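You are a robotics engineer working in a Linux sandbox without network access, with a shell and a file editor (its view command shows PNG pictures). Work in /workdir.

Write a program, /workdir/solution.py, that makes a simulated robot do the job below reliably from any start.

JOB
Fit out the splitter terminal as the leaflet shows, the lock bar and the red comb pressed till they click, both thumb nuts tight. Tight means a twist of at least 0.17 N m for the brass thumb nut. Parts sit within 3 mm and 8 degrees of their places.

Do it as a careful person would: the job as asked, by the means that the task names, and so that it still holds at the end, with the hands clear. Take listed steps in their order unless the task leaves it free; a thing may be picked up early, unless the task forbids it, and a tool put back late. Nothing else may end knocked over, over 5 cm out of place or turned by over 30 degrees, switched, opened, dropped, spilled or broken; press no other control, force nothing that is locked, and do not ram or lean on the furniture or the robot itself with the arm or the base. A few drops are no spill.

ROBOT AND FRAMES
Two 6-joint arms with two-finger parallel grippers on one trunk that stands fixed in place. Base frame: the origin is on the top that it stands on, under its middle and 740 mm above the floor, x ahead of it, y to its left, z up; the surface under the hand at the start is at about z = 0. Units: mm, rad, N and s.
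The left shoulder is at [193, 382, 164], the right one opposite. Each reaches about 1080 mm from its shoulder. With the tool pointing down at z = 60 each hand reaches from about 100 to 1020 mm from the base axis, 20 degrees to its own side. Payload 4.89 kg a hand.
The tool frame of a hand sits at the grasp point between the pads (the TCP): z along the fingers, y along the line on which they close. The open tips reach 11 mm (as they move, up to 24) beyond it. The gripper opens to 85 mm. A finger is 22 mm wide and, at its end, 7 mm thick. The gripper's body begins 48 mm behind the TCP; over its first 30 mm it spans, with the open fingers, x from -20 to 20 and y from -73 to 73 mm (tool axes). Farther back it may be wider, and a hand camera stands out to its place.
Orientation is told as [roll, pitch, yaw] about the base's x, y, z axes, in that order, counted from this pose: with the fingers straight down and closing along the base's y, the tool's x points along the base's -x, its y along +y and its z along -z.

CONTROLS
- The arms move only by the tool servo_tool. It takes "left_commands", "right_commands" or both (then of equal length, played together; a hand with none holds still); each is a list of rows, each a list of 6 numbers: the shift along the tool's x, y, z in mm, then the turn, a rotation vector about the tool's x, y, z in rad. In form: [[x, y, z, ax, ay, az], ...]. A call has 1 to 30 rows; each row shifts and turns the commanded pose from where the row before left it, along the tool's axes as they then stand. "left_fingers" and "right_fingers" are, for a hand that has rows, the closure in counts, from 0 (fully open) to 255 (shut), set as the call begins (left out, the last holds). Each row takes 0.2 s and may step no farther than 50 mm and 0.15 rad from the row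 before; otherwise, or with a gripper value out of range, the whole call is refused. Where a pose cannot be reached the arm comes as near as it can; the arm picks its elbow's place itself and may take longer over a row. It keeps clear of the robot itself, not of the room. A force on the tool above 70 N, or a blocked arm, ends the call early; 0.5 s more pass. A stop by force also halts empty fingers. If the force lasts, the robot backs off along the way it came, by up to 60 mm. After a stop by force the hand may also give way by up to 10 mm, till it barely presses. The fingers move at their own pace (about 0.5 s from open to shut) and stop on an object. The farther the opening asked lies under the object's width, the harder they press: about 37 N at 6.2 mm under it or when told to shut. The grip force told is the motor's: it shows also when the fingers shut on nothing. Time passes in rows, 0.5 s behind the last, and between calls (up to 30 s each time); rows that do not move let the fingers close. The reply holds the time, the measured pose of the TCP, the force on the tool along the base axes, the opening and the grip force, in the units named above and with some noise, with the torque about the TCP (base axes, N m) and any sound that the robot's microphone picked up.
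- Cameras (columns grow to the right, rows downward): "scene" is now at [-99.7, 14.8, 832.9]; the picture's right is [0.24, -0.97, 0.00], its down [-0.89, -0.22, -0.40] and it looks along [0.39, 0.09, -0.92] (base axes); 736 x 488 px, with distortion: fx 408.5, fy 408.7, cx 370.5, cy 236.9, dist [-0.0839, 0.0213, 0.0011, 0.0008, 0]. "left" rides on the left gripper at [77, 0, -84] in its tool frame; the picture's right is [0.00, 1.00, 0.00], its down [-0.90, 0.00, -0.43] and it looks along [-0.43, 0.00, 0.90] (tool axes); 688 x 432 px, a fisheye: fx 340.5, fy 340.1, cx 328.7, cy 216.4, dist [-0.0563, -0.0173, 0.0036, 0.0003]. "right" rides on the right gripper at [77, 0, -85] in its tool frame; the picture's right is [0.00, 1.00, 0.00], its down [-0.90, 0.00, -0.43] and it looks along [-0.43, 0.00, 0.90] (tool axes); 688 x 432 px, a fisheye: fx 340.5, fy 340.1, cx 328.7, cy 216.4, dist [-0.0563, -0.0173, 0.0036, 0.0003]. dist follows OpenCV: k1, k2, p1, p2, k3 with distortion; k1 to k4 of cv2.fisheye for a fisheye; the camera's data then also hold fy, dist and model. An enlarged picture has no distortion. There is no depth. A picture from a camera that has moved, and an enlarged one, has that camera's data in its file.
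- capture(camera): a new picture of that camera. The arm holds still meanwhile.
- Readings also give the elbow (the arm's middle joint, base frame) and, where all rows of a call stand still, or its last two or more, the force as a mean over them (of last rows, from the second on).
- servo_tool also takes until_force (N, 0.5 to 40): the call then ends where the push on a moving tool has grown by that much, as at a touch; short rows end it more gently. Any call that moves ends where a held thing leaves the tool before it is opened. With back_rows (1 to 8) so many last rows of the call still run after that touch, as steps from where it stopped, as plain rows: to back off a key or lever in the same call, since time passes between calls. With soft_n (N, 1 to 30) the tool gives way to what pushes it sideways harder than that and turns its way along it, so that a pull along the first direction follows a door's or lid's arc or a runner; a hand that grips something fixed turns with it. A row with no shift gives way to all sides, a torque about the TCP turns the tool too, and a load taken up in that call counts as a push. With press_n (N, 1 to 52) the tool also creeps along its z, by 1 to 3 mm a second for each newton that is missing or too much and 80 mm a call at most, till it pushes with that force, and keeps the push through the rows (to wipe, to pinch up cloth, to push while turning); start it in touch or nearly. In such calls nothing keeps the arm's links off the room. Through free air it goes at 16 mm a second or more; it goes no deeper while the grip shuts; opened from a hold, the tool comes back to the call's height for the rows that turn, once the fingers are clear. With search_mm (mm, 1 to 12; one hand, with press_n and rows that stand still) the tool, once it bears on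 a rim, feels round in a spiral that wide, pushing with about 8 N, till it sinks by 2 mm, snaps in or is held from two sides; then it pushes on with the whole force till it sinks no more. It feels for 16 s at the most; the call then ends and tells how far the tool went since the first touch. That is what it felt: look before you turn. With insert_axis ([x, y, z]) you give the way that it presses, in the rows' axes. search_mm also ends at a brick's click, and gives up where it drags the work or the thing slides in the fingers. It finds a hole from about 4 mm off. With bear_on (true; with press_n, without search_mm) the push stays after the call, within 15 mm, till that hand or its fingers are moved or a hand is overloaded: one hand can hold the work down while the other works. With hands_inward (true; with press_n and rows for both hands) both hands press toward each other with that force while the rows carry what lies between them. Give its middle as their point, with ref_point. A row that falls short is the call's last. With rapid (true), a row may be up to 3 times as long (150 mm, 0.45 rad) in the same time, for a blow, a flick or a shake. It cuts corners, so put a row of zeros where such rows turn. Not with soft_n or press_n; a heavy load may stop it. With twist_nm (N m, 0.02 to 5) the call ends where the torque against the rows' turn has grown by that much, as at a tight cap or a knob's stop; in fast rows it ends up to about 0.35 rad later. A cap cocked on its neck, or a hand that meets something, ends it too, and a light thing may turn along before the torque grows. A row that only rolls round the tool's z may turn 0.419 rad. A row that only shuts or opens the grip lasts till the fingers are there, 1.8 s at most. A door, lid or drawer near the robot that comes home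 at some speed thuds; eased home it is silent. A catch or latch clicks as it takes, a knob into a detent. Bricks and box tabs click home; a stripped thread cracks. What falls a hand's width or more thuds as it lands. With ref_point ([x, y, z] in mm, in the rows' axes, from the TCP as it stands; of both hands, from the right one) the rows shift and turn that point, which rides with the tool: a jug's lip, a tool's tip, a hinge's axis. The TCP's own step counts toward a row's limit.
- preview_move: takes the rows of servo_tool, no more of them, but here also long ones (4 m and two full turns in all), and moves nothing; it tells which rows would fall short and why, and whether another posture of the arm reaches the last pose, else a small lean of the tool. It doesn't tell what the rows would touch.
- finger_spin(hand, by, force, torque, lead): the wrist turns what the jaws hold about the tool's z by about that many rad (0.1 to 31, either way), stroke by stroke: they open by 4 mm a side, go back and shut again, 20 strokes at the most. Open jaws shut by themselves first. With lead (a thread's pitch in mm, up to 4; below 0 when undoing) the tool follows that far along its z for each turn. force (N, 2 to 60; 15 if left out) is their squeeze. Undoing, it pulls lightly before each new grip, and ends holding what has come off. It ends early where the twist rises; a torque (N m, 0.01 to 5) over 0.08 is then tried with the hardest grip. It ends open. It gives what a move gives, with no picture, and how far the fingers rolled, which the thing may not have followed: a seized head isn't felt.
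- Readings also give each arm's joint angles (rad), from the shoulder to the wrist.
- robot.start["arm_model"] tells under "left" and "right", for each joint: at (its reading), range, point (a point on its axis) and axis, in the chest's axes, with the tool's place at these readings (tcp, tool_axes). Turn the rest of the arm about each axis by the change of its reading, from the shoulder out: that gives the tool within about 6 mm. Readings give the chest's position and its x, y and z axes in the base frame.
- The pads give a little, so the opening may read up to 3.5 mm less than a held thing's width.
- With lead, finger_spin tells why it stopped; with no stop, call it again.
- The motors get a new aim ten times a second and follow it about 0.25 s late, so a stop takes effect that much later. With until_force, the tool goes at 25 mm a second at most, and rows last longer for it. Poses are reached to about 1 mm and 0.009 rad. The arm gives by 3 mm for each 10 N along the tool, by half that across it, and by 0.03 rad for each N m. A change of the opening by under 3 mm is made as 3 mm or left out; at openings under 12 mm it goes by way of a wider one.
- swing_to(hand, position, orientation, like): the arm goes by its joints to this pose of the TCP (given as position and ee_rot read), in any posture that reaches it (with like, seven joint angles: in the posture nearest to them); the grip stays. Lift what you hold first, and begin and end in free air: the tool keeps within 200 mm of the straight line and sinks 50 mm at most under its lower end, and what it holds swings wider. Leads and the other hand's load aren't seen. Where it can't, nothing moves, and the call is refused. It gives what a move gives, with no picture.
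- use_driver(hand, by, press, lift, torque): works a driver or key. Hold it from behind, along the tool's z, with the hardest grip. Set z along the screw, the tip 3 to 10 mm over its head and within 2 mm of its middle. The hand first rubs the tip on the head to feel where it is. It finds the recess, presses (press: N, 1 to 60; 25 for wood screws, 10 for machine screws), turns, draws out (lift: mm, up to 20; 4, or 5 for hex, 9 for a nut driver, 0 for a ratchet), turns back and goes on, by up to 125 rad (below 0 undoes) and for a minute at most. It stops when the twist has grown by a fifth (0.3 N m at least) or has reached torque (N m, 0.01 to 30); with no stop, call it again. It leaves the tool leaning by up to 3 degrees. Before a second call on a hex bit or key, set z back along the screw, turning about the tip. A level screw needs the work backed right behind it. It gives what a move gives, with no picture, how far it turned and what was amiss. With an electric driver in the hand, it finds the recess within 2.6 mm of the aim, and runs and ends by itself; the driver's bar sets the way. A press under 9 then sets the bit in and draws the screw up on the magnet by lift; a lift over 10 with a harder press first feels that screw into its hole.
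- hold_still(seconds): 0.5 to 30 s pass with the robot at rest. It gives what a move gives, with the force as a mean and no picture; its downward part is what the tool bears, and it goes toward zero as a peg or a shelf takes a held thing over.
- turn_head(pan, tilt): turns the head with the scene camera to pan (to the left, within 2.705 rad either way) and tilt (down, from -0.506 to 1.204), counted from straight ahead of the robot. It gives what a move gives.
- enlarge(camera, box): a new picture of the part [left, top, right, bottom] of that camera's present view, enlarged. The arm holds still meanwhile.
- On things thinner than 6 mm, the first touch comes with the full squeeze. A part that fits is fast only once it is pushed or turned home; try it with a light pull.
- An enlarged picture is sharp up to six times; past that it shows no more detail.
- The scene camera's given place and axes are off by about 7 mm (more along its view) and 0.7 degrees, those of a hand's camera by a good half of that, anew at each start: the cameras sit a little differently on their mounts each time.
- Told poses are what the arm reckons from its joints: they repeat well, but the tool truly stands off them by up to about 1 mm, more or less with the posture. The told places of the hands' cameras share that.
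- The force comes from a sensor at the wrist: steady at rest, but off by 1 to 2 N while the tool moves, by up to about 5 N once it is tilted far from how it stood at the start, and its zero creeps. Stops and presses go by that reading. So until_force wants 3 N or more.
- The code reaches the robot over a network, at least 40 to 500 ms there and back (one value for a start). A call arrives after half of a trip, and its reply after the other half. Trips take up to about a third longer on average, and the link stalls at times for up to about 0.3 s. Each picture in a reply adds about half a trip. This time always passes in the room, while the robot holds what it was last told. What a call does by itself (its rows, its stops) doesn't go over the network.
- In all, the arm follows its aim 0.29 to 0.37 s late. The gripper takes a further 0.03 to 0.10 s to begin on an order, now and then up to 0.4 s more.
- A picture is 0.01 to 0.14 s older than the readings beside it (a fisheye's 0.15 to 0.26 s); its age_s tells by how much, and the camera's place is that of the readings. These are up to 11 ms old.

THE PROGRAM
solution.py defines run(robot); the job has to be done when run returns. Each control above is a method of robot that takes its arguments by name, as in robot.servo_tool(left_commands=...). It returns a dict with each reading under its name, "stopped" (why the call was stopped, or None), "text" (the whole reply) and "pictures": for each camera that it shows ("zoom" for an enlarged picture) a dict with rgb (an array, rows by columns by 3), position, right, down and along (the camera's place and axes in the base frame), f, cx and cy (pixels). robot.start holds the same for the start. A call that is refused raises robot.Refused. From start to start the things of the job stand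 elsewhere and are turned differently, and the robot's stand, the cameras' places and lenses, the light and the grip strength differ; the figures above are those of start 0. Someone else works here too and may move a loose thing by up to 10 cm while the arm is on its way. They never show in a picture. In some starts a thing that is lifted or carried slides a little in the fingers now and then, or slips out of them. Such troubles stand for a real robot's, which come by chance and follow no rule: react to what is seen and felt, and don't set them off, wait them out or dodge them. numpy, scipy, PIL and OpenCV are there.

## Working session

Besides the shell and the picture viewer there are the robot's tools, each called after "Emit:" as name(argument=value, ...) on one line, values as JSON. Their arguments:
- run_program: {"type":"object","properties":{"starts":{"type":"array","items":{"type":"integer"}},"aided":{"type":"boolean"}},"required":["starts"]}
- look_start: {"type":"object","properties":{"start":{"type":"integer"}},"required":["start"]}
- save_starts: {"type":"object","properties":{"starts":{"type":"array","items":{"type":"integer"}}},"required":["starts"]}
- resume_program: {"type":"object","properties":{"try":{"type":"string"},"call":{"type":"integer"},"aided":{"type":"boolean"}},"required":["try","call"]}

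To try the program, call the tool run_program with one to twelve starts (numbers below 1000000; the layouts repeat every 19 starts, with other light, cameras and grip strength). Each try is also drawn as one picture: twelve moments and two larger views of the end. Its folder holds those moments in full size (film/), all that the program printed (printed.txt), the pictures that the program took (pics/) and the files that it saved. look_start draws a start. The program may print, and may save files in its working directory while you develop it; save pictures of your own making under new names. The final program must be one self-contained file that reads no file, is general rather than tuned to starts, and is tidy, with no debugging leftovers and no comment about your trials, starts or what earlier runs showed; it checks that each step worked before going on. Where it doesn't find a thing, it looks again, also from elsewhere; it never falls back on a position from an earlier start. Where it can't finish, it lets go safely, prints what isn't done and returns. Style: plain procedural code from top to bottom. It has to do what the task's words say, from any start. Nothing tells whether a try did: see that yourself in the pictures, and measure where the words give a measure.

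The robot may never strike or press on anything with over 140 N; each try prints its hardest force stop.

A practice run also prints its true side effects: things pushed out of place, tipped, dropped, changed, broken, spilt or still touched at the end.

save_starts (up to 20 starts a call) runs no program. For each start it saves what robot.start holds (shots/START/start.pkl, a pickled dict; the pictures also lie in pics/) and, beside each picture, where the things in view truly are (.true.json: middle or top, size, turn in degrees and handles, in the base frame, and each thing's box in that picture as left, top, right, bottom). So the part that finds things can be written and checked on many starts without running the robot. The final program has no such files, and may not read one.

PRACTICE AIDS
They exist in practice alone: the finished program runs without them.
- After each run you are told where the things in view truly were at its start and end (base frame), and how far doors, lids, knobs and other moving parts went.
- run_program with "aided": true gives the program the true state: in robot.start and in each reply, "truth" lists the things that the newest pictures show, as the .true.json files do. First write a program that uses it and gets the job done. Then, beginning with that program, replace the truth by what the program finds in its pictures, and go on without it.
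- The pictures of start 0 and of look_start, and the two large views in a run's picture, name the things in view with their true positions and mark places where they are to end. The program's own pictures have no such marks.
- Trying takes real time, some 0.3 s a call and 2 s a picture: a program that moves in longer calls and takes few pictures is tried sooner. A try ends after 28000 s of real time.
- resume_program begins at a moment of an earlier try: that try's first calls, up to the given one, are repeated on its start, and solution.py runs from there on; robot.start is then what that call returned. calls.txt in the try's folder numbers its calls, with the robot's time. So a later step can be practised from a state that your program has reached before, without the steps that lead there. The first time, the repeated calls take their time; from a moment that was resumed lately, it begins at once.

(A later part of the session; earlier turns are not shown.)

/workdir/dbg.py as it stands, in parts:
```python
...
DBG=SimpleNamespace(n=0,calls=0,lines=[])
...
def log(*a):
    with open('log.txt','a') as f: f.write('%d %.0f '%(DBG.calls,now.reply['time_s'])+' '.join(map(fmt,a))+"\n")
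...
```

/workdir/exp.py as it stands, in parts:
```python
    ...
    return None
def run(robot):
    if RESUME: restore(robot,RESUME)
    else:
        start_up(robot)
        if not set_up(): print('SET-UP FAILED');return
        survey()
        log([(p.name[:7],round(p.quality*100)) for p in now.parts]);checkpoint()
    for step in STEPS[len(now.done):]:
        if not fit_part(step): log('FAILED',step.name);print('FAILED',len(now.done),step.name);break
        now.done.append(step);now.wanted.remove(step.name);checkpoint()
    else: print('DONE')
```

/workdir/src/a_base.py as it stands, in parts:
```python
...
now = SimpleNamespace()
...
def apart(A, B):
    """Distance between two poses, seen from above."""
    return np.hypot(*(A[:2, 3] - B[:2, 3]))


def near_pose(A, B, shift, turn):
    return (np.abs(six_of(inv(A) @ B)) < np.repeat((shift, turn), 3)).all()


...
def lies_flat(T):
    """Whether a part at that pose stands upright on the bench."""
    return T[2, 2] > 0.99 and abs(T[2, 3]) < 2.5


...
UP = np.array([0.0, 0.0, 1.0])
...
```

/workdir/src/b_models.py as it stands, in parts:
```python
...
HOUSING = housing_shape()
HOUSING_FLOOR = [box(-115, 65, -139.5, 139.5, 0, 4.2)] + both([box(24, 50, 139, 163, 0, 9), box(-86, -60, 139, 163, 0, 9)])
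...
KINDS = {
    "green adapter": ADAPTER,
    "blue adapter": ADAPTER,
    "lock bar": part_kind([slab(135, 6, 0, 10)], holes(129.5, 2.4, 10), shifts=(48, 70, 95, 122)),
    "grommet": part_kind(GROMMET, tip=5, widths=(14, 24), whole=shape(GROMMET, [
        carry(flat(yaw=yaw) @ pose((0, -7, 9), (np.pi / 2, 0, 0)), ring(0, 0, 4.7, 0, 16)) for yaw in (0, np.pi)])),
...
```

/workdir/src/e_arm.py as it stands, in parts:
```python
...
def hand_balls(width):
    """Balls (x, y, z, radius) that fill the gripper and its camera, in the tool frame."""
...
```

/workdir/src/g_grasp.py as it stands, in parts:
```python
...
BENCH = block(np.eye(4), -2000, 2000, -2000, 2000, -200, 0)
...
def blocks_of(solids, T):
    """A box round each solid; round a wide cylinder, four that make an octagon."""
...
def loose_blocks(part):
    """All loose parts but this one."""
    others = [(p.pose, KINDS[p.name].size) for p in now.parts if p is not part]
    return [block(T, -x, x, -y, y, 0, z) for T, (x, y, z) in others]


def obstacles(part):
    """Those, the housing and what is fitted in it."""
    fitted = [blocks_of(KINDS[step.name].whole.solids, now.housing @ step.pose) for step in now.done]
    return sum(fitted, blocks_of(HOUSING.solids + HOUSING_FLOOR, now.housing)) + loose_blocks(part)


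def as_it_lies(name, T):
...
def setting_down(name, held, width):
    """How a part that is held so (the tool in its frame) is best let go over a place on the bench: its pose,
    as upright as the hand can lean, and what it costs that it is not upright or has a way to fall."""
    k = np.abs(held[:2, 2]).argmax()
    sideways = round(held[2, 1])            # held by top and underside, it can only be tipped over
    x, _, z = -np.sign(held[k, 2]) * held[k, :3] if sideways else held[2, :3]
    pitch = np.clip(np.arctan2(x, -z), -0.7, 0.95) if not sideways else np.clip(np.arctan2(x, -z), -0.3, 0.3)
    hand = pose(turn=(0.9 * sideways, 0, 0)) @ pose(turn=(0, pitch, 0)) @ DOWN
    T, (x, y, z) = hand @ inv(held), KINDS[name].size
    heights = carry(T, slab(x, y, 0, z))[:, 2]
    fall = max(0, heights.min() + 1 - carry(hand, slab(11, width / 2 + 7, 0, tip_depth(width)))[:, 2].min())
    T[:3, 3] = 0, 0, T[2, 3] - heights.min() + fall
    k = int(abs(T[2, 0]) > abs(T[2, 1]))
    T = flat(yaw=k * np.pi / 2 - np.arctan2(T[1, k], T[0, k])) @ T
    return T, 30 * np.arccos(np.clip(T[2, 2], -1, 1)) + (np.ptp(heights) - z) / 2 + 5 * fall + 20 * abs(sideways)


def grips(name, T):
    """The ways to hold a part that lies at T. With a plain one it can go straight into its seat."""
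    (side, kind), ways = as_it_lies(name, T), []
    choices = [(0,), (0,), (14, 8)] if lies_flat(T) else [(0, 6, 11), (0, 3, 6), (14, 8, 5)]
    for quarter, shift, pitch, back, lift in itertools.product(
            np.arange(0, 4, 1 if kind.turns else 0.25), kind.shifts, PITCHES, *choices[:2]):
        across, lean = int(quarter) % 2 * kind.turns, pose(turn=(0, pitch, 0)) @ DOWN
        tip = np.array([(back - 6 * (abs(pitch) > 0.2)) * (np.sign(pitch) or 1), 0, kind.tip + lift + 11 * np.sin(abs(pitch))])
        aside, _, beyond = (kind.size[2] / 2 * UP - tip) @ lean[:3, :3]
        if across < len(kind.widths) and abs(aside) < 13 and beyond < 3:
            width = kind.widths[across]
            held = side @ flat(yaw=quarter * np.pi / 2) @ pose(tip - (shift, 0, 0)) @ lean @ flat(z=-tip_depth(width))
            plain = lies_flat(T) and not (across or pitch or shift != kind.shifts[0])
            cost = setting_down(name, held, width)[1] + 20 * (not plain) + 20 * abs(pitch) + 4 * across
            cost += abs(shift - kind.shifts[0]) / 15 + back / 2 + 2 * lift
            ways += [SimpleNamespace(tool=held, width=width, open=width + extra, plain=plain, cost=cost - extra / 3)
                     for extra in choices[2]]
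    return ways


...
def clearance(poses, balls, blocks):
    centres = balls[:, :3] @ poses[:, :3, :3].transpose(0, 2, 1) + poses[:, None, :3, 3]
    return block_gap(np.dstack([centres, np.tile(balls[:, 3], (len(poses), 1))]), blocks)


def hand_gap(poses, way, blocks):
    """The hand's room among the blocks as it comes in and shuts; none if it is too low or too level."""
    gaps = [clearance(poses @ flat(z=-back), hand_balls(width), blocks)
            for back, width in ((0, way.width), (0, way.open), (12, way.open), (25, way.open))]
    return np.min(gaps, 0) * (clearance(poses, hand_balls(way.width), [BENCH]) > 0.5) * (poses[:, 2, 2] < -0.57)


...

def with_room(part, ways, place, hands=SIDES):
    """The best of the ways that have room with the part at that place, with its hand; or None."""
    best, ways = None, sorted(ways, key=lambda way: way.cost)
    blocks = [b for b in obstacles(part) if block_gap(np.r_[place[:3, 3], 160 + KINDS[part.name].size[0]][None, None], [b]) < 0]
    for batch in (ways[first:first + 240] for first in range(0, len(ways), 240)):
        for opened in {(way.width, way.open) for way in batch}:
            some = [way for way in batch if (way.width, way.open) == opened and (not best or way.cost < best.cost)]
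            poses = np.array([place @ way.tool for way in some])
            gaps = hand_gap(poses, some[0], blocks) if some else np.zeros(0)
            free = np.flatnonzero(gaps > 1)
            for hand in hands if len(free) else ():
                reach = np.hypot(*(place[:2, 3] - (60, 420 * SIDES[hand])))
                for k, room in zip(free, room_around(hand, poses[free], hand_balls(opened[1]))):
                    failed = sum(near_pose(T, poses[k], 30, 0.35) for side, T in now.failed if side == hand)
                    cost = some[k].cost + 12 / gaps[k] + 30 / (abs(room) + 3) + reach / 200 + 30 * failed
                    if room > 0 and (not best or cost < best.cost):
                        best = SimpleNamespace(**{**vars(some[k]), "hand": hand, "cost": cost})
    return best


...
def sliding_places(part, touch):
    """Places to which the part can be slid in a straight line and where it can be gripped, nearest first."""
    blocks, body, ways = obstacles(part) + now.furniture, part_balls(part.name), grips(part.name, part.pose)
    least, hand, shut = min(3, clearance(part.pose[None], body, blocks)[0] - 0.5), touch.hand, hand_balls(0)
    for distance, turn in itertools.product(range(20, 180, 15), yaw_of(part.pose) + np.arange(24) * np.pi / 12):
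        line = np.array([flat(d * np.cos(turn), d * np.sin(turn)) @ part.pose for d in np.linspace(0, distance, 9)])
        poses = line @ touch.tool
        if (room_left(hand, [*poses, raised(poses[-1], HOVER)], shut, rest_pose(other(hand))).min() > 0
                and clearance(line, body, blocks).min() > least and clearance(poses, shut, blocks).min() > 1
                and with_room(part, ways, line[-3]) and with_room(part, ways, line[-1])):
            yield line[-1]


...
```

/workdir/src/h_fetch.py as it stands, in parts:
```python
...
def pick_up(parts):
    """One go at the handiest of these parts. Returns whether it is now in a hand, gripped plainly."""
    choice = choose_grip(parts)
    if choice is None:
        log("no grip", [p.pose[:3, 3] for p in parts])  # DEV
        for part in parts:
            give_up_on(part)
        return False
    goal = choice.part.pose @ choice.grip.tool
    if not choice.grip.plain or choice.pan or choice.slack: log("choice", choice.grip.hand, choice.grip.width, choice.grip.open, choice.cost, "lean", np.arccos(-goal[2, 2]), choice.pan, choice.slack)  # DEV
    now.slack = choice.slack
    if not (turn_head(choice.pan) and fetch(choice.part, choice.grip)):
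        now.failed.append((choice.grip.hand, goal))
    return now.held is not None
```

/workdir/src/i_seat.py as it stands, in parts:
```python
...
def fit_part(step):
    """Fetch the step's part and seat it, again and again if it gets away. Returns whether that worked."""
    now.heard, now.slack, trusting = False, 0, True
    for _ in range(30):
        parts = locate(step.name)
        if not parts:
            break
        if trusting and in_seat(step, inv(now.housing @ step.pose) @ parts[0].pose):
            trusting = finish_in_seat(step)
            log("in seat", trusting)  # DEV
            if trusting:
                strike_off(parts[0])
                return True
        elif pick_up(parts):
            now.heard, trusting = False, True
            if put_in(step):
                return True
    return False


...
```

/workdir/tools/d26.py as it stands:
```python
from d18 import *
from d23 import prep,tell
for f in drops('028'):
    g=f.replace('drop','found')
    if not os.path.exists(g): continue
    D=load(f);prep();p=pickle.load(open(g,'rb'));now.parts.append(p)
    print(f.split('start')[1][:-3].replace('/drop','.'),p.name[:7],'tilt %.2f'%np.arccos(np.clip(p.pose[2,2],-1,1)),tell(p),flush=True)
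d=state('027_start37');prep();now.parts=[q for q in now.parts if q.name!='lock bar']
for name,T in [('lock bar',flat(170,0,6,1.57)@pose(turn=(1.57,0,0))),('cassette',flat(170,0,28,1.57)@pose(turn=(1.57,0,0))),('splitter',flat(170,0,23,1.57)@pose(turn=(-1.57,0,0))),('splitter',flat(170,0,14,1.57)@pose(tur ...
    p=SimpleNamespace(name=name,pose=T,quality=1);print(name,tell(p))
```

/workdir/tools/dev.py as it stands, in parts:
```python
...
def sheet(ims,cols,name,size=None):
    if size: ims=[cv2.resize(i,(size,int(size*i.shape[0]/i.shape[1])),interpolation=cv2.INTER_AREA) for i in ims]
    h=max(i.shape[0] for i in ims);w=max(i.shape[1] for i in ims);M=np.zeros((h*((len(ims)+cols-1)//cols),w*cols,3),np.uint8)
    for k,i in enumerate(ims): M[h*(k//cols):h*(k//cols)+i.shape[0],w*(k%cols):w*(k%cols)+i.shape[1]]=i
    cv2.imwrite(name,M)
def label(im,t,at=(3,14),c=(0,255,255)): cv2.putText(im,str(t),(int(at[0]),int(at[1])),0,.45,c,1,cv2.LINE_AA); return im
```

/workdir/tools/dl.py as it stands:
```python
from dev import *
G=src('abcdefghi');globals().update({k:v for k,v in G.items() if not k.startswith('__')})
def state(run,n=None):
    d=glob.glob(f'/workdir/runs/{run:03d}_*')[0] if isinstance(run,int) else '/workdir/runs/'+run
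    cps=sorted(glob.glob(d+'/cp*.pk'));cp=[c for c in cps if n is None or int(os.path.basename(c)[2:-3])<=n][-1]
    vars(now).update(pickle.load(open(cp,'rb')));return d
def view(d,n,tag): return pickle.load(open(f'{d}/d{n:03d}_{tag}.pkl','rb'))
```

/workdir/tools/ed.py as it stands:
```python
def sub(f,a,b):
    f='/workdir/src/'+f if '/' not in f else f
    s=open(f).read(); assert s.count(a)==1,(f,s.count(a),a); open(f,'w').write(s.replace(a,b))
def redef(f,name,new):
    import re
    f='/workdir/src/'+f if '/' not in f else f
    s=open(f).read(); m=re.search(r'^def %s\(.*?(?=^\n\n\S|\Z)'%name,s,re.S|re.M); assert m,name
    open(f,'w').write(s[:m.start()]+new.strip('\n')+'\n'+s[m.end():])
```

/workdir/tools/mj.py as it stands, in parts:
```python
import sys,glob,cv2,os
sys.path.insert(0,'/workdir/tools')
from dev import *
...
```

View /workdir/v/a.png

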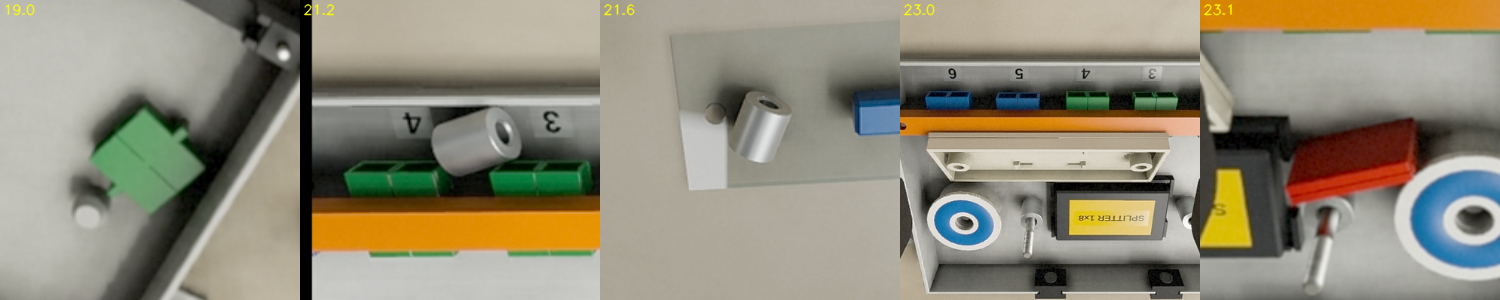

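```bash
cd /workdir; cat > /tmp/e1.py <<'EOF'
import sys; sys.path.insert(0,'/workdir/tools')
from ed import *
redef('g_grasp.py','obstacles','''
def obstacles(part):
    """The housing, what is fitted in it and all loose parts but this one, as their true shapes."""
    things = [(step.name, now.housing @ step.pose) for step in now.done] + [(p.name, p.pose) for p in now.parts if p is not part]
    return sum([blocks_of(KINDS[name].whole.solids, T) for name, T in things], blocks_of(HOUSING.solids + HOUSING_FLOOR, now.housing))
''')
sub('g_grasp.py','"""All loose parts but this one."""','"""All loose parts but this one, as boxes."""')
sub('g_grasp.py','''    choices = [(0,), (0,), (14, 8)] if lies_flat(T) else [(0, 6, 11), (0, 3, 6), (14, 8, 5)]
''','''    choices = [(0,), (0,), (14, 8)] if lies_flat(T) else [(0, 6, 11), (0, 3, 6, 10, 14), (14, 8, 5)]
    spare = 3 if kind.turns != KINDS[name].turns else max(3, kind.size[2] / 2 - 4)      # by which a pad may miss the middle
''')
sub('g_grasp.py','abs(aside) < 13 and beyond < 3:','abs(aside) < 13 and beyond < spare:')
sub('g_grasp.py','''    return np.min(gaps, 0) * (clearance(poses, hand_balls(way.width), [BENCH]) > 0.5) * (poses[:, 2, 2] < -0.57)''',
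'''    return np.where((clearance(poses, hand_balls(way.width), [BENCH]) > 0.5) & (poses[:, 2, 2] < -0.57), np.min(gaps, 0), -99)''')
sub('g_grasp.py','free = np.flatnonzero(gaps > 1)','free = np.flatnonzero(gaps > (-3 if opened[0] else 1))')
sub('g_grasp.py','''                    cost = some[k].cost + 12 / gaps[k] + 30 / (abs(room) + 3) + reach / 200 + 30 * failed
''','''                    cost = some[k].cost + 12 / max(gaps[k], 1) + 25 * max(1 - gaps[k], 0)
                    cost += 30 / (abs(room) + 3) + reach / 200 + 30 * failed
''')
sub('g_grasp.py','''                and with_room(part, ways, line[-3]) and with_room(part, ways, line[-1])):''','''                and all(getattr(with_room(part, ways, T), "cost", 999) < touch.cost - 20 for T in line[-3::2])):''')
EOF
python /tmp/e1.py; cd tools; OMP_NUM_THREADS=1 python d26.py | cut -c1-120 | grep -v "nut\|thumb"; OMP_NUM_THREADS=1 python d23.py
```

```text
19.0 green a tilt 0.01 left w0 o0 plain 0 cost 125 lean 0.01 pan 0.0 slack 0 -> [240. 240.   4.] tilt 0.01 2+3s
19.1 blue ad tilt 0.02 left w27 o41 plain 0 cost 14 lean 0.02 pan 0.0 slack 0 -> [383. -71.   0.] tilt 0.00 1+0s
19.3 spacer tilt 0.01 left w16 o30 plain 0 cost 23 lean 0.45 pan 0.0 slack 0 -> [312. 355.   0.] tilt 0.00 1+3s
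19.6 spacer tilt 0.00 left w16 o30 plain 0 cost 21 lean 0.45 pan 0.0 slack 0 -> [312. 355.   0.] tilt 0.00 1+3s
21.0 drum tilt 3.13 right w52 o66 plain 0 cost 89 lean 0.69 pan 0.0 slack 0 -> [456. -20.  26.] tilt 1.49 1+0s
21.1 splitte tilt 0.10 right w46 o60 plain 0 cost 11 lean 0.10 pan 0.0 slack 0 -> [456. -45.   0.] tilt 0.00 1+0s
21.2 spacer tilt 1.57 right w0 o0 plain 0 cost 130 lean 0.22 pan 0.0 slack 0 NO PLACE 3+2s
21.3 comb tilt 0.15 right w24 o38 plain 0 cost 11 lean 0.15 pan 0.0 slack 0 -> [ 409. -220.    0.] tilt 0.00 1+0s
21.6 spacer tilt 1.56 right w16 o30 plain 0 cost 35 lean 0.14 pan 0.0 slack 0 -> [ 409. -295.    4.] tilt 0.47 1+0s
23.0 cassett tilt 0.61 right w56 o61 plain 0 cost 114 lean 0.67 pan 0.0 slack 0 -> [158. -45.   0.] tilt 0.00 9+1s
23.1 comb tilt 1.57 left w40 o54 plain 0 cost 88 lean 0.16 pan 0.0 slack 0 -> [445.  80.  10.] tilt 1.02 3+0s
23.2 cover tilt 2.49 right w0 o0 plain 0 cost 125 lean 0.66 pan 0.0 slack 0 NO PLACE 1+29s
24.0 blue ad tilt 0.22 right w27 o41 plain 0 cost 18 lean 0.26 pan 0.0 slack 0 -> [181.   5.   0.] tilt 0.00 1+1s
24.1 lock ba tilt 0.04 left w12 o26 plain 0 cost 12 lean 0.04 pan 0.0 slack 0 -> [181.  55.   0.] tilt 0.00 1+0s
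24.2 splitte tilt 0.46 right w46 o60 plain 0 cost 28 lean 0.46 pan 0.0 slack 0 -> [169.   5.   0.] tilt 0.00 2+0s
24.3 comb tilt 0.02 right w24 o38 plain 1 cost -8 lean 0.02 pan 0.0 slack 0 1+0s
24.6 spacer tilt 1.58 right w16 o30 plain 0 cost 31 lean 0.46 pan 0.0 slack 0 -> [ 289. -245.    2.] tilt 0.17 0+1s
lock bar left w10 o24 plain 0 cost 70 lean 0.00 pan 0.0 slack 0 -> [109.  79.   5.] tilt 0.67 1+1s
cassette left w11 o25 plain 0 cost 65 lean 0.00 pan 0.0 slack 0 -> [145.  79.  17.] tilt 0.67 1+2s
splitter left w14 o28 plain 0 cost 62 lean 0.00 pan 0.0 slack 0 -> [145.   4.  14.] tilt 0.67 1+0s
splitter left w46 o60 plain 0 cost 102 lean 0.70 pan 0.0 slack 0 -> [169. -21.  40.] tilt 1.49 1+0s
comb left w24 o38 plain 0 cost 84 lean 0.70 pan 0.0 slack 0 -> [169.   4.  20.] tilt 1.49 1+0s
grommet right w24 o38 plain 0 cost 34 lean 0.45 pan 0.0 slack 0 -> [169.   4.   1.] tilt 0.17 0+0s
grommet left w14 o28 plain 0 cost 75 lean 0.70 pan 0.0 slack 0 -> [169.   4.  12.] tilt 1.49 0+0s
027_start37 lock bar [ 412.   -129.04] 1.59 right w0 o0 plain 0 cost 67 lean 0.22 pan 0.0 slack 0 -> [ 426. -143.   -0.] tilt 0.00 1+3s
027_start34 comb [ 627.26 -337.51] -2.95 right w0 o0 plain 0 cost 85 lean 0.64 pan 0.0 slack 0 -> [ 533. -330.   -0.] tilt 0.00 3+4s
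027_start35 grommet [75. 24.] 2.18 left w24 o38 plain 0 cost 78 lean 0.15 pan -1.3 slack 0 -> [109.   5.   0.] tilt 0.00 4+1s
027_start36 spacer [ 170. -402.] 0.0 right w16 o30 plain 0 cost 28 lean 0.70 pan 0.0 slack 0 -> [ 217. -195.    0.] tilt 0.00 1+4s
[array([93.]), array([93.])]
[array([93.]), array([64.23])]
[array([64.23]), array([93.])]
```

```bash
cd /workdir; cat > /tmp/e1.py <<'EOF'
import sys; sys.path.insert(0,'/workdir/tools')
from ed import *
sub('g_grasp.py','return T, 30 * np.arccos','return T, 40 * np.arccos')
sub('g_grasp.py','''                    failed = sum(near_pose(T, poses[k], 30, 0.35) for side, T in now.failed if side == hand)
                    cost = some[k].cost + 12 / max(gaps[k], 1) + 25 * max(1 - gaps[k], 0)
                    cost += 30 / (abs(room) + 3) + reach / 200 + 30 * failed
''','''                    cost = some[k].cost + 12 / max(gaps[k], 1) + 25 * max(1 - gaps[k], 0)
                    cost += 30 / (abs(room) + 3) + reach / 200 + setbacks(hand, poses[k], opened[0])
''')
sub('g_grasp.py','''def with_room(''','''def setbacks(hand, T, width):
    """What it costs that grips (or, without a width, touches) have failed there, and most of all this one."""
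    return sum(12 + 30 * (grip.hand == hand and near_pose(goal, T, 30, 0.35))
               for grip, goal in now.failed if apart(goal, T) < 40 and bool(grip.width) == bool(width))


def with_room(''')
sub('h_fetch.py','now.failed.append((choice.grip.hand, goal))','now.failed.append((choice.grip, goal))')
sub('i_seat.py','now.heard, now.slack, trusting = False, 0, True','now.heard, now.slack, now.failed, trusting = False, 0, [], True')
sub('/workdir/tools/exp_drop2.py','def run(robot):','''_look_round=look_round
def look_round(name,spot):
    DBG.looks=getattr(DBG,'looks',[])+[len(now.done)]
    if DBG.looks.count(len(now.done))>9: print('GAVE UP',len(now.done),name);log('GAVE UP');raise StopIteration
    return _look_round(name,spot)
def run(robot):
    try: run2(robot)
    except StopIteration: pass
def run2(robot):''')
EOF
python /tmp/e1.py; cp tools/exp_drop2.py exp.py; ./mk
```

```text
(no output)
```

Emit:
run_program(starts=[34,35,36,37])

```text
start 34: the program ran to its end; ended at 3149 s after 1132 calls; force stops 0; side effects: none; picture: runs/030_start34/film.png
truly, at the start (base frame, mm): black splitter block middle [150.0, 162.0, 7.0], turned 117.0 degrees; green duplex adapter middle [254.0, 270.0, 5.0], turned 89.0 degrees; green duplex adapter middle [154.0, 56.0, 5.0], turned -151.0 degrees; green duplex adapter middle [488.0, 305.0, 5.0], turned 162.0 degrees; green duplex adapter middle [278.0, 168.0, 5.0], turned -73.0 degrees; blue duplex adapter middle [354.0, 136.0, 5.0], turned -4.0 degrees; blue duplex adapter middle [370.0, 190.0, 5.0], turned 119.0 degrees; routing drum middle [484.0, 197.0, 10.0], turned -170.0 degrees; cable grommet middle [296.0, 357.0, 8.0], turned -41.0 degrees; tray spacer middle [139.0,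 -93.0, 9.0], turned 48.0 degrees; routing drum middle [389.0, 368.0, 10.0], turned -127.0 degrees; cable grommet middle [404.0, 115.0, 8.0], turned 2.0 degrees; tray spacer middle [417.0, -490.0, 9.0], turned -75.0 degrees; cream splice cassette middle [229.0, -360.0, 6.0], turned 75.0 degrees; clear cassette cover middle [356.0, -344.0, 8.0], turned -88.0 degrees; orange lock bar middle [454.0, -35.0, 5.0], turned -90.0 degrees
truly, at the end (base frame, mm): black splitter block middle [335.0, -70.0, 11.0], turned -90.0 degrees; green duplex adapter middle [252.0, -49.0, 19.0], turned 90.0 degrees; green duplex adapter middle [252.0, 35.0, 19.0], turned 90.0 degrees; green duplex adapter middle [252.0, -7.0, 19.0], turned 90.0 degrees; green duplex adapter middle [252.0, -91.0, 19.0], turned -90.0 degrees; blue duplex adapter middle [252.0, -175.0, 19.0], turned 90.0 degrees; blue duplex adapter middle [252.0, -133.0, 19.0], turned 90.0 degrees; routing drum middle [335.0, -175.0, 14.0], turned 167.0 degrees; cable grommet middle [398.0, -25.0, 22.0], turned -90.0 degrees; tray spacer middle [335.0, -128.0, 13.0], turned -157.0 degrees; routing drum middle [335.0, 35.0, 14.0], turned -127.0 degrees; cable grommet middle [399.0, -115.0, 22.0], turned 90.0 degrees; cream splice cassette middle [336.0, -70.0, 28.0], turned 90.0 degrees; clear cassette cover middle [335.0, -70.0, 40.0], turned -90.0 degrees; orange lock bar middle [253.0, -70.0, 29.0], turned 90.0 degrees; brass thumb nut middle [335.0, -128.0, 45.0], turned 52.0 degrees
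DONE

start 35: the program ran to its end; ended at 1802 s after 701 calls; force stops 0; side effects: none; picture: runs/030_start35/film.png
truly, at the start (base frame, mm): black splitter block middle [346.0, 282.0, 7.0], turned -128.0 degrees; green duplex adapter middle [237.0, 80.0, 5.0], turned 76.0 degrees; green duplex adapter middle [424.0, 173.0, 5.0], turned -122.0 degrees; green duplex adapter middle [451.0, 7.0, 5.0], turned 32.0 degrees; green duplex adapter middle [279.0, 395.0, 5.0], turned -71.0 degrees; blue duplex adapter middle [97.0, -44.0, 5.0], turned -155.0 degrees; blue duplex adapter middle [652.0, 190.0, 5.0], turned -69.0 degrees; routing drum middle [348.0, 169.0, 10.0], turned -42.0 degrees; tray spacer middle [568.0, -440.0, 9.0], turned -12.0 degrees; routing drum middle [115.0, 142.0, 10.0], turned -140.0 degrees; cable grommet middle [362.0, 390.0, 8.0], turned 31.0 degrees; tray spacer middle [239.0, -564.0, 9.0], turned 31.0 degrees; cream splice cassette middle [214.0, -368.0, 6.0], turned -105.0 degrees; clear cassette cover middle [322.0, -385.0, 8.0], turned -97.0 degrees; orange lock bar middle [433.0, -195.0, 5.0], turned -96.0 degrees; brass thumb nut middle [395.0, -389.0, 9.0], turned 92.0 degrees
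truly, at the end (base frame, mm): black splitter block middle [335.0, -120.0, 11.0], turned 90.0 degrees; green duplex adapter middle [252.0, -15.0, 19.0], turned 91.0 degrees; green duplex adapter middle [252.0, -57.0, 19.0], turned -90.0 degrees; green duplex adapter middle [252.0, -99.0, 19.0], turned 90.0 degrees; green duplex adapter middle [252.0, -141.0, 19.0], turned 90.0 degrees; blue duplex adapter middle [252.0, -225.0, 19.0], turned -90.0 degrees; blue duplex adapter middle [252.0, -183.0, 19.0], turned 90.0 degrees; routing drum middle [335.0, -15.0, 14.0], turned -36.0 degrees; cable grommet middle [398.0, -165.0, 22.0], turned 90.0 degrees; tray spacer middle [335.0, -178.0, 13.0], turned -125.0 degrees; routing drum middle [335.0, -225.0, 14.0], turned -56.0 degrees; cable grommet middle [399.0, -75.0, 22.0], turned 90.0 degrees; tray spacer middle [335.0, -62.0, 13.0], turned -1.0 degrees; cream splice cassette middle [294.0, -109.0, 18.0], turned -90.0 degrees; clear cassette cover middle [322.0, -385.0, 8.0], turned -97.0 degrees; orange lock bar middle [252.0, -120.0, 29.0], turned -90.0 degrees
FAILED 14 cassette

start 36: the program ran to its end; ended at 2768 s after 1050 calls; force stops 0; side effects: none; picture: runs/030_start36/film.png
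truly, at the start (base frame, mm): black splitter block middle [303.0, 231.0, 7.0], turned -146.0 degrees; green duplex adapter middle [457.0, 365.0, 5.0], turned -6.0 degrees; green duplex adapter middle [340.0, 342.0, 5.0], turned 1.0 degrees; green duplex adapter middle [187.0, 379.0, 5.0], turned 72.0 degrees; green duplex adapter middle [83.0, 162.0, 5.0], turned -179.0 degrees; blue duplex adapter middle [280.0, 484.0, 5.0], turned 1.0 degrees; blue duplex adapter middle [174.0, 76.0, 5.0], turned -138.0 degrees; routing drum middle [112.0, 286.0, 10.0], turned 90.0 degrees; cable grommet middle [430.0, 314.0, 8.0], turned -3.0 degrees; tray spacer middle [432.0, 73.0, 9.0], turned -152.0 degrees; routing drum middle [631.0, 284.0, 10.0], turned 108.0 degrees; cable grommet middle [404.0, 192.0, 8.0], turned 122.0 degrees; tray spacer middle [213.0, -368.0, 9.0], turned -72.0 degrees; cream splice cassette middle [61.0, -211.0, 6.0], turned -159.0 degrees; clear cassette cover middle [278.0, -291.0, 8.0], turned -84.0 degrees; orange lock bar middle [427.0, -94.0, 5.0], turned -96.0 degrees
truly, at the end (base frame, mm): black splitter block middle [335.0, -20.0, 11.0], turned -90.0 degrees; green duplex adapter middle [252.0, 1.0, 19.0], turned 90.0 degrees; green duplex adapter middle [252.0, 85.0, 19.0], turned -90.0 degrees; green duplex adapter middle [252.0, -41.0, 19.0], turned -90.0 degrees; green duplex adapter middle [252.0, 43.0, 19.0], turned 90.0 degrees; blue duplex adapter middle [252.0, -125.0, 19.0], turned 90.0 degrees; blue duplex adapter middle [252.0, -83.0, 19.0], turned -90.0 degrees; routing drum middle [335.0, -125.0, 14.0], turned -158.0 degrees; cable grommet middle [399.0, -65.0, 22.0], turned -90.0 degrees; tray spacer middle [335.0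, -78.0, 13.0], turned -160.0 degrees; routing drum middle [335.0, 85.0, 14.0], turned 177.0 degrees; cable grommet middle [399.0, 25.0, 22.0], turned -90.0 degrees; tray spacer middle [374.0, -124.0, 11.0], turned 9.0 degrees; cream splice cassette middle [335.0, -19.0, 27.0], turned 90.0 degrees; clear cassette cover middle [335.0, -21.0, 40.0], turned 90.0 degrees; orange lock bar middle [252.0, -20.0, 29.0], turned -90.0 degrees
DONE

start 37: the program ran to its end; ended at 2523 s after 965 calls; force stops 0; side effects: none; picture: runs/030_start37/film.png
truly, at the start (base frame, mm): black splitter block middle [257.0, 135.0, 7.0], turned -171.0 degrees; green duplex adapter middle [146.0, 64.0, 5.0], turned -21.0 degrees; green duplex adapter middle [440.0, 288.0, 5.0], turned 138.0 degrees; green duplex adapter middle [373.0, 143.0, 5.0], turned -20.0 degrees; green duplex adapter middle [226.0, 410.0, 5.0], turned -40.0 degrees; blue duplex adapter middle [534.0, 159.0, 5.0], turned 170.0 degrees; blue duplex adapter middle [137.0, -63.0, 5.0], turned -124.0 degrees; routing drum middle [526.0, 267.0, 10.0], turned 156.0 degrees; cable grommet middle [226.0, 60.0, 8.0], turned 64.0 degrees; tray spacer middle [464.0, -400.0, 9.0], turned -160.0 degrees; routing drum middle [301.0, 282.0, 10.0], turned 51.0 degrees; cable grommet middle [431.0, 381.0, 8.0], turned -141.0 degrees; tray spacer middle [194.0, -357.0, 9.0], turned 77.0 degrees; cream splice cassette middle [229.0, -528.0, 6.0], turned 35.0 degrees; clear cassette cover middle [331.0, -369.0, 8.0], turned -92.0 degrees; orange lock bar middle [411.0, -129.0, 5.0], turned -89.0 degrees
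truly, at the end (base frame, mm): black splitter block middle [335.0, -120.0, 11.0], turned 90.0 degrees; green duplex adapter middle [252.0, -100.0, 19.0], turned -90.0 degrees; green duplex adapter middle [252.0, -57.0, 19.0], turned 90.0 degrees; green duplex adapter middle [252.0, -15.0, 19.0], turned 90.0 degrees; green duplex adapter middle [252.0, -141.0, 19.0], turned -90.0 degrees; blue duplex adapter middle [252.0, -183.0, 19.0], turned 90.0 degrees; blue duplex adapter middle [252.0, -225.0, 19.0], turned 90.0 degrees; routing drum middle [334.0, -225.0, 14.0], turned -118.0 degrees; cable grommet middle [399.0, -165.0, 22.0], turned -90.0 degrees; tray spacer middle [328.0, -44.0, 11.0], turned -101.0 degrees; routing drum middle [335.0, -15.0, 14.0], turned -125.0 degrees; cable grommet middle [399.0, -75.0, 22.0], turned -90.0 degrees; tray spacer middle [335.0, -62.0, 13.0], turned 159.0 degrees; cream splice cassette middle [229.0, -528.0, 6.0], turned 35.0 degrees; clear cassette cover middle [331.0, -369.0, 8.0], turned -92.0 degrees; orange lock bar middle [252.0, -120.0, 29.0], turned 90.0 degrees
GAVE UP 13 spacer
```

```bash
cd /workdir; cat > tools/ls.py <<'EOF'
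# one line per step
import sys,glob,re
def nums(s): return [float(x) for x in re.findall(r'-?\d+\.?\d*(?:e-?\d+)?',s)]
N='g1 g2 g3 g4 b1 b2 bar gr1 gr2 dr1 dr2 spl sp1 sp2 cas comb cov n1 n2 end'.split()
for d in sorted(glob.glob('/workdir/runs/'+sys.argv[1]+'*')):
    print('==',d.split('/')[-1]);k=-1;out=[];first=0
    def flush():
        if out and (len(sys.argv)>2 or any(not o.startswith('i') for o in out) or len(out)>1): print(' ',N[k] if k>=0 else 'set',first,' '.join(out)[:700])
        out.clear()
    for l in open(d+'/log.txt'):
        w=l.split(' ',2);t=w[2].strip();c=t.split()[0];v=nums(t)
        if c=='CHECKPOINT': flush();k+=1;first=w[0]
        elif c=='FORCED': out.append('DROP')
        elif c=='fallen': out.append('F%s(q%.2f %.0f,%.0f,%.0f t%.1f)'%(w[0],v[1],*v[2:6]))
        elif c=='choice': out.append('C(w%.0f c%.0f l%.1f%s)'%(v[0],v[2],v[3],' p%.1f s%d'%tuple(v[4:6]) if v[4] or v[5] else ''))
        elif t.startswith('take failed'): out.append('TF(s%.1f w%.1f)'%tuple(v[:2]))
        elif t.startswith('put down'): out.append('pd%.1f'%v[2])
        elif c=='slide': out.append('slide')
        elif c=='insert': out.append('i%.1f'%float(t.split('short ')[1].split()[0]))
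        elif c=='search': out.append('S%.1f'%v[0])
        elif c=='LEAD-IN' and out[-1:]!=['DROP']: out.append('LF'+w[0])
        elif c=='seated' and (v[6]<.6 or max(map(abs,v[:3]))>1.8): out.append('seated(q%.2f %.1f)'%(v[6],max(map(abs,v[:3]))))
        elif c=='touch' and v[1]>1: out.append('touch%.1f'%v[1])
        elif c=='press' and v[3]>45: out.append('press%.0fN'%v[3])
        elif c=='calibrated' and (v[0]<4 or v[-1]>2.5): out.append('cal%d/%.1f'%(v[0],v[-1]))
        elif c=='housing' and v[0]<.5: out.append(t)
        elif c=='STOP' and 'sank' not in t: out.append('SLIP' if 'left the tool' in t else t[:90])
        elif c=='TEXT' and 'snap' not in t: out.append(t[5:40])
        elif t.startswith("[('"):
            q=re.findall(r"\('([a-z ]+)', (\d+)",t)
            if len(q)!=19: out.append('found%d'%len(q))
        elif c in('no','not','NOT','in','FAILED','GAVE','moved','by'): out.append(t.split('[')[0].strip().replace(' ','_')[:22])
    flush()
EOF
python tools/ls.py 030
```

```text
== 030_start34
  g1 38 DROP F65(q0.82 -51,96,6 t0.0) C(w27 c14 l0.0) pd2.1 i0.2
  b1 147 DROP F175(q0.84 -31,-116,5 t0.0) C(w27 c27 l0.1) pd0.7 i0.3
  b2 204 DROP F233(q0.86 40,6,5 t0.0) C(w34 c23 l0.0) SLIP F254(q0.63 84,-95,14 t1.6) C(w9 c80 l0.0) SLIP pd7.7 F278(q0.74 105,-120,1 t0.0) C(w34 c19 l0.0) pd-0.3 SLIP LF299 F312(q0.83 81,-189,2 t0.0) i1.8
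  bar 328 DROP F354(q0.82 -92,-95,25 t0.2) C(w12 c10 l0.2) pd2.4 SLIP TF(s0.4 w3.9) F386(q0.83 109,-54,1 t0.0) i2.2 i-0.7 press52N press48N press46N press55N press52N
  gr2 458 not_there_grommet moved_grommet DROP ['heard: thud'] LF476 F489(q0.64 42,-91,17 t1.6) C(w14 c35 l0.6) pd1.9 i-0.5
  spl 554 DROP ['heard: thud'] LF569 F582(q0.75 4,8,9 t0.1) C(w46 c15 l0.1) pd1.9 i0.0
  sp1 611 SLIP TF(s0.4 w8.4) F632(q0.54 94,-434,9 t1.6) C(w16 c41 l0.6) pd-0.4 F653(q0.63 98,-426,2 t0.0) DROP F679(q0.78 33,30,13 t1.5) F690(q0.80 34,30,12 t1.6) C(w16 c48 l0.0) pd1.1 F711(q0.68 122,29,1 t0.0) i-1.1
  cas 744 C(w56 c17 l0.3) pd-0.1 i-0.1
  comb 773 C(w0 c87 l0.8) slide C(w24 c33 l0.6) pd0.2 DROP F821(q0.79 39,-95,24 t2.5) C(w24 c108 l0.1) pd1.7 F841(q0.61 120,-84,21 t1.6) C(w24 c40 l0.6) pd-1.1 not_there_comb moved_comb F865(q0.53 121,-74,9 t3.1) C(w24 c117 l0.7) pd0.9 F885(q0.55 122,-65,21 t1.6) C(w24 c53 l0.6) pd-0.6 not_there_comb moved_comb F908(q0.56 122,-49,9 t3.1) C(w0 c128 l0.0) slide F925(q0.78 134,-10,9 t3.1) C(w24 c103 l0.7) pd0.2 F946(q0.63 122,-22,22 t1.6) C(w24 c40 l0.6) pd-1.1 i2.2 touch1.2
  cov 983 DROP F1011(q0.55 0,-0,34 t0.0) in_seat_True
  n1 1011 DROP ['heard: thud'] LF1026 F1040(q0.53 -49,-112,14 t1.1) F1050(q0.70 -66,-112,18 t1.6) C(w0 c127 l0.0) slide F1068(q0.73 -56,-103,18 t1.6) C(w24 c67 l0.5) pd-1.4 F1090(q0.59 -39,-199,1 t0.0) i5.8
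== 030_start35
  set 0 by_edges_{'grommet'}
  g1 38 TF(s0.7 w19.1) F57(q0.78 -70,241,0 t0.0) DROP F85(q0.81 -7,81,4 t0.0) C(w27 c18 l0.0) pd0.3 i-0.3
  g2 115 i9.6 i-0.1
  g4 153 C(w27 c18 l0.5) pd-0.2 DROP F192(q0.69 -22,112,18 t1.6) C(w34 c55 l0.6) pd-0.1 i-0.1
  b1 222 DROP ['heard: thud'] LF236 F249(q0.85 -49,64,4 t0.0) C(w34 c23 l0.0) pd0.3 i-0.2
  b2 278 C(w34 c20 l0.3) pd0.1 DROP F316(q0.79 -43,-104,5 t0.0) C(w27 c16 l0.0) pd1.1 i-0.3
  gr2 388 C(w24 c81 l0.1 p-1.3 s0) pd-0.1 C(w24 c21 l0.3) pd-0.2 i-0.3
  dr2 450 DROP F478(q0.78 -36,-75,24 t3.1) C(w52 c111 l0.6) pd0.4 F501(q0.72 -178,-46,23 t1.4) C(w52 c35 l0.4) pd-0.1 i-0.1
  spl 532 DROP F560(q0.64 -27,80,20 t0.3) C(w46 c14 l0.3) pd1.4 i0.0
  sp1 589 C(w16 c13 l0.1) pd-0.1 DROP F631(q0.67 0,57,4 t0.0) in_seat_True
  sp2 631 C(w16 c21 l0.3) pd-0.3 i-0.3
  cas 661 C(w56 c23 l0.1) pd-0.0 DROP F701(q0.77 -40,12,13 t0.3) C(w0 c125 l0.3) no_place_cassette C(w0 c137 l0.3) no_place_cassette C(w0 c149 l0.3) no_place_cassette C(w0 c161 l0.3) no_place_cassette C(w0 c174 l0.3) no_place_cassette C(w0 c186 l0.3) no_place_cassette C(w0 c198 l0.3) no_place_cassette C(w0 c210 l0.3) no_place_cassette C(w0 c222 l0.3) no_place_cassette C(w0 c234 l0.3) no_place_cassette C(w0 c246 l0.3) no_place_cassette C(w0 c258 l0.3) no_place_cassette C(w0 c270 l0.3) no_place_cassette C(w0 c282 l0.3) no_place_cassette C(w0 c294 l0.3) no_place_cassette C(w0 c307 l0.3) no_place_cassette C(w0 c319 l0.3) no_place_cassette C(w0 c331 l0.3) no_place_cassette C(w0 c343 l0.3) no_place_cassette
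== 030_start36
  g1 38 DROP F66(q0.87 23,-5,5 t0.0) C(w27 c13 l0.0) pd0.7 i-0.2
  g4 130 C(w34 c26 l0.6) pd-0.4 i0.0
  b1 159 DROP F186(q0.84 -57,-71,5 t0.1) C(w34 c22 l0.1) pd1.0 i9.2 i9.2 S-0.5
  b2 219 C(w27 c12 l0.1) pd0.0 i0.1
  bar 251 DROP F278(q0.84 -52,0,14 t3.1) C(w0 c126 l0.0) no_place_lock_bar C(w0 c138 l0.0) no_place_lock_bar C(w0 c150 l0.0) no_place_lock_bar C(w0 c162 l0.0) no_place_lock_bar C(w0 c174 l0.0) no_place_lock_bar C(w0 c187 l0.0) no_place_lock_bar C(w0 c199 l0.0) no_place_lock_bar C(w0 c211 l0.0) no_place_lock_bar C(w0 c223 l0.0) no_place_lock_bar C(w0 c235 l0.0) slide F295(q0.82 -52,-23,4 t0.0) F306(q0.91 -53,-1,5 t0.0) C(w12 c30 l0.0) pd0.8 i-0.3 press51N press46N press46N press55N press50N
  gr1 369 DROP F397(q0.68 -32,2,12 t1.6) C(w24 c40 l0.5) pd-0.1 F418(q0.85 -153,-2,1 t0.0) i-0.4
  gr2 434 i11.4 i-0.6
  dr1 456 DROP F483(q0.91 -1,106,5 t0.0) in_seat_True
  dr2 483 C(w52 c22 l0.5) pd-0.1 i0.1
  spl 514 DROP F541(q0.60 18,17,11 t0.0) C(w46 c16 l0.0) pd2.8 F562(q0.68 121,-0,1 t0.1) i-0.1
  sp1 579 DROP F607(q0.68 -1,58,5 t0.0) in_seat_True
  sp2 607 C(w0 c71 l0.2) not_there_spacer moved_spacer F620(q0.42 27,-141,4 t1.5) C(w16 c19 l0.5) pd-0.3 DROP F668(q0.81 -0,58,6 t0.0) F678(q0.64 -0,59,5 t0.0) C(w16 c55 l0.1) pd1.3 i-0.6
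  cas 707 C(w56 c14 l0.0) pd0.0 DROP F746(q0.79 4,-91,27 t0.1) C(w56 c13 l0.1) pd0.7 i-0.6
  comb 775 DROP F802(q0.69 -43,-85,17 t1.6) C(w8 c87 l0.0) pd0.5 F826(q0.78 -166,-75,8 t3.1) C(w24 c104 l0.6) pd-0.4 F846(q0.76 -167,-74,21 t1.6) C(w24 c39 l0.6) pd-0.8 i0.7
  cov 884 DROP F913(q0.56 46,-15,32 t0.0) C(w12 c14 l0.0) pd1.2 i-0.8
  n1 943 DROP F970(q0.79 -114,-3,27 t2.0) F979(q0.81 -114,-3,26 t2.0) C(w24 c71 l0.4) pd-2.3 F999(q0.82 -177,-1,6 t0.9) C(w24 c34 l0.1) pd0.3 i6.8
== 030_start37
  set 0 by_edges_{'lock_bar'}
  g2 55 DROP F82(q0.85 15,-82,5 t0.0) C(w34 c20 l0.0) pd1.1 i-0.1
  g3 110 DROP F139(q0.77 38,-57,5 t0.0) F148(q0.83 38,-57,5 t0.0) C(w34 c28 l0.1) TF(s0.8 w21.1) F165(q0.85 18,-80,5 t0.0) C(w27 c25 l0.0) pd1.1 i0.1
  g4 193 C(w27 c20 l0.5) pd-0.2 DROP F234(q0.89 -43,-107,5 t0.0) C(w34 c19 l0.0) pd0.8 i0.4
  b2 282 DROP ['heard: thud'] LF297 F311(q0.76 21,19,9 t0.3) C(w34 c18 l0.3) pd0.2 i0.5
  bar 340 C(w0 c69 l0.2) slide DROP F376(q0.85 43,-63,49 t2.7) C(w0 c125 l0.4) no_place_lock_bar C(w0 c137 l0.4) no_place_lock_bar C(w0 c149 l0.4) no_place_lock_bar C(w0 c161 l0.4) no_place_lock_bar C(w0 c173 l0.4) no_place_lock_bar C(w0 c185 l0.4) no_place_lock_bar C(w0 c197 l0.4) no_place_lock_bar C(w12 c205 l0.6) pd18.0 F397(q0.89 110,-79,0 t0.0) i1.0
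  gr2 438 moved_grommet i-0.8
  dr2 476 DROP F503(q0.33 -50,80,33 t2.7) by_edges_{'drum'} F519(q0.40 -49,80,34 t2.7) F528(q0.46 -49,79,34 t2.8) F539(q0.45 -49,80,34 t2.7) C(w52 c110 l0.3) pd-1.3 F560(q0.59 -164,51,23 t1.4) C(w52 c38 l0.4) pd-0.0 i-0.0
  spl 589 DROP F617(q0.72 -0,-4,9 t0.1) C(w46 c12 l0.1) pd2.6 F637(q0.72 -166,-0,1 t0.1) i0.6
  sp1 653 DROP F681(q0.60 17,72,4 t0.0) F691(q0.71 16,72,4 t0.0) C(w16 c26 l0.1) TF(s1.3 w2.0) F711(q0.42 -71,151,6 t1.5) C(w16 c19 l0.5) pd-0.0 i7.6 i7.5 S7.6 i7.4 S7.4 i6.8 S7.4 LF754 pd0.0 F770(q0.64 110,49,1 t0.0) i-0.2
  sp2 787 C(w0 c72 l0.2) not_there_spacer moved_spacer F807(q0.43 35,-151,12 t2.1) by_edges_{'spacer'} no_grip F824(q0.55 -122,-407,17 t2.4) F834(q0.29 -26,-299,11 t2.0) C(w0 c72 l0.2) not_there_spacer moved_spacer F855(q0.43 -72,-151,3 t1.6) by_edges_{'spacer'} C(w16 c36 l0.8) not_there_spacer moved_spacer F874(q0.33 27,141,7 t1.6) by_edges_{'spacer'} no_grip F890(q0.38 39,-154,3 t1.1) C(w0 c84 l0.2) not_there_spacer moved_spacer F910(q0.33 37,-149,6 t1.6) by_edges_{'spacer'} no_grip F923(q0.10 -187,543,12 t1.0) by_edges_{'spacer'} no_grip F939(q0.16 143,97,4 t1.5) by_edges_{'spacer'} C(w0 c85 l0.2) not_there_spacer moved_spacer F959(q0.47 40,-152,5 t1.7) C(w0 c157 l0.3) GAVE_UP
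```

```bash
cd /workdir; for s in 34 36 37 35; do echo == $s; awk '/insert lock bar/{p=1} p{print} /CHECKPOINT/{p=0}' runs/030_start$s/log.txt | cut -c1-120 | head -12; grep -n "snap" runs/030_start$s/log.txt | cut -c1-60; done; grep -h "insert lock bar" runs/02[5-7]*/log.txt | sed 's/.*short \([-0-9.]*\).*/\1/' | tr '\n' ' '; python - <<'EOF'
import sys;sys.path.insert(0,'/workdir/tools')
from dev import *
for f in glob.glob('/workdir/v/*'): os.remove(f)
fs=['030_start36/d278_fallen0','030_start36/d278_fallen1','030_start36/d306_fallen0','030_start34/d386_fallen0','030_start35/d701_fallen0','030_start37/d691_fallen0','030_start37/d691_fallen1','030_start37/d711_fallen0']
sheet([label(cv2.imread('/workdir/runs/'+f+'.jpg'),f) for f in fs],4,'/workdir/v/a.png',480)
EOF
```

```text
== 34
400 936 insert lock bar miss [0.28 -0.12 5.31] short 2.23 [-0.5 0.2 0.5] stopped in row 8 (right hand)
402 937 load [0.05 0.07 -0. -0.02 -0.03 -1.79] 1.00 [0.1, -0.0, -0.0, 1.0] [-0.0, 0.0, 0.0, 0.92] [-0.1, 0.0, 0.0, 0.9] 
402 937 seat [-0.55 -0.47 0.41 -0.25 0.08 -0.05]
404 941 insert lock bar miss [0.36 -0.21 -1.67] short -0.72 [-2. 0.6 7.6] None
408 950 touch 0 -1.16
409 952 press -1.56 [-4.3 -3.5 20.6] False
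410 954 press -1.76 [-7.5 -6.8 35. ] False
411 956 press -1.86 [-9. -8.3 43.8] False
412 958 press -1.86 [-10.4 -9.8 52.1] False
416 969 touch 110 -1.27
417 971 press -1.77 [-3.7 -4.1 19. ] False
418 973 press -1.87 [-5.6 -6.7 30. ] False
320:978 2416 TEXT ['heard: snap']
== 36
332 744 insert lock bar miss [0.15 -0.15 3.18] short -0.32 [-1.7 -0.3 5.8] None
336 752 touch 0 -1.06
337 755 press -1.46 [-4.3 -4.6 20.4] False
338 757 press -1.56 [-6.1 -7. 31.7] False
339 759 press -1.56 [-8.3 -9.2 42.5] False
340 760 press -1.56 [-9.4 -11. 50.8] False
344 771 touch 110 -0.99
345 773 press -1.39 [-4.4 -4.3 18.4] False
346 775 press -1.49 [-6.1 -6.7 28.8] False
347 777 press -1.69 [-7.5 -9.3 38.8] False
348 779 press -1.69 [-8.7 -11.2 46.3] False
352 794 touch -110 -1.04
304:879 2058 TEXT ['heard: snap']
== 37
411 938 insert lock bar miss [0.43 -0.61 2.86] short 1.00 [-0.5 0.5 2.6] stopped in row 8 (right hand)
415 946 touch 0 0.26
416 948 TEXT ['heard: snap']
416 948 press -1.14 [-4.5 -2.5 19.4] True
421 953 seat [0.23 -0.19 -0.1 -0.44 0.14 -0.55]
421 953 seated [-1.49 0.3 0.24 -0.26 0.11 -1.49] 0.95
421 953 CHECKPOINT
141:416 948 TEXT ['heard: snap']
== 35
360 908 insert lock bar miss [-0.29 -0.1 -4.42] short 1.24 [0.2 0.6 1.3] stopped in row 8 (right hand)
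364 917 touch 0 -0.15
365 920 press -0.65 [-4.1 -3.2 20.4] False
366 922 TEXT ['heard: snap']
366 922 press -1.75 [-6.3 -5. 29.6] True
371 928 seat [-0.02 0.01 -0.25 0.06 0.49 -1.08]
371 928 seated [-0.92 0.03 0.71 0.11 -2.57 -0.84] 1.00
371 928 CHECKPOINT
120:366 922 TEXT ['heard: snap']
5.44 0.55 0.77 0.75 -0.31 0.97 0.80 1.55 0.20 0.58 0.62 0.20 0.97 1.23 2.82 
```

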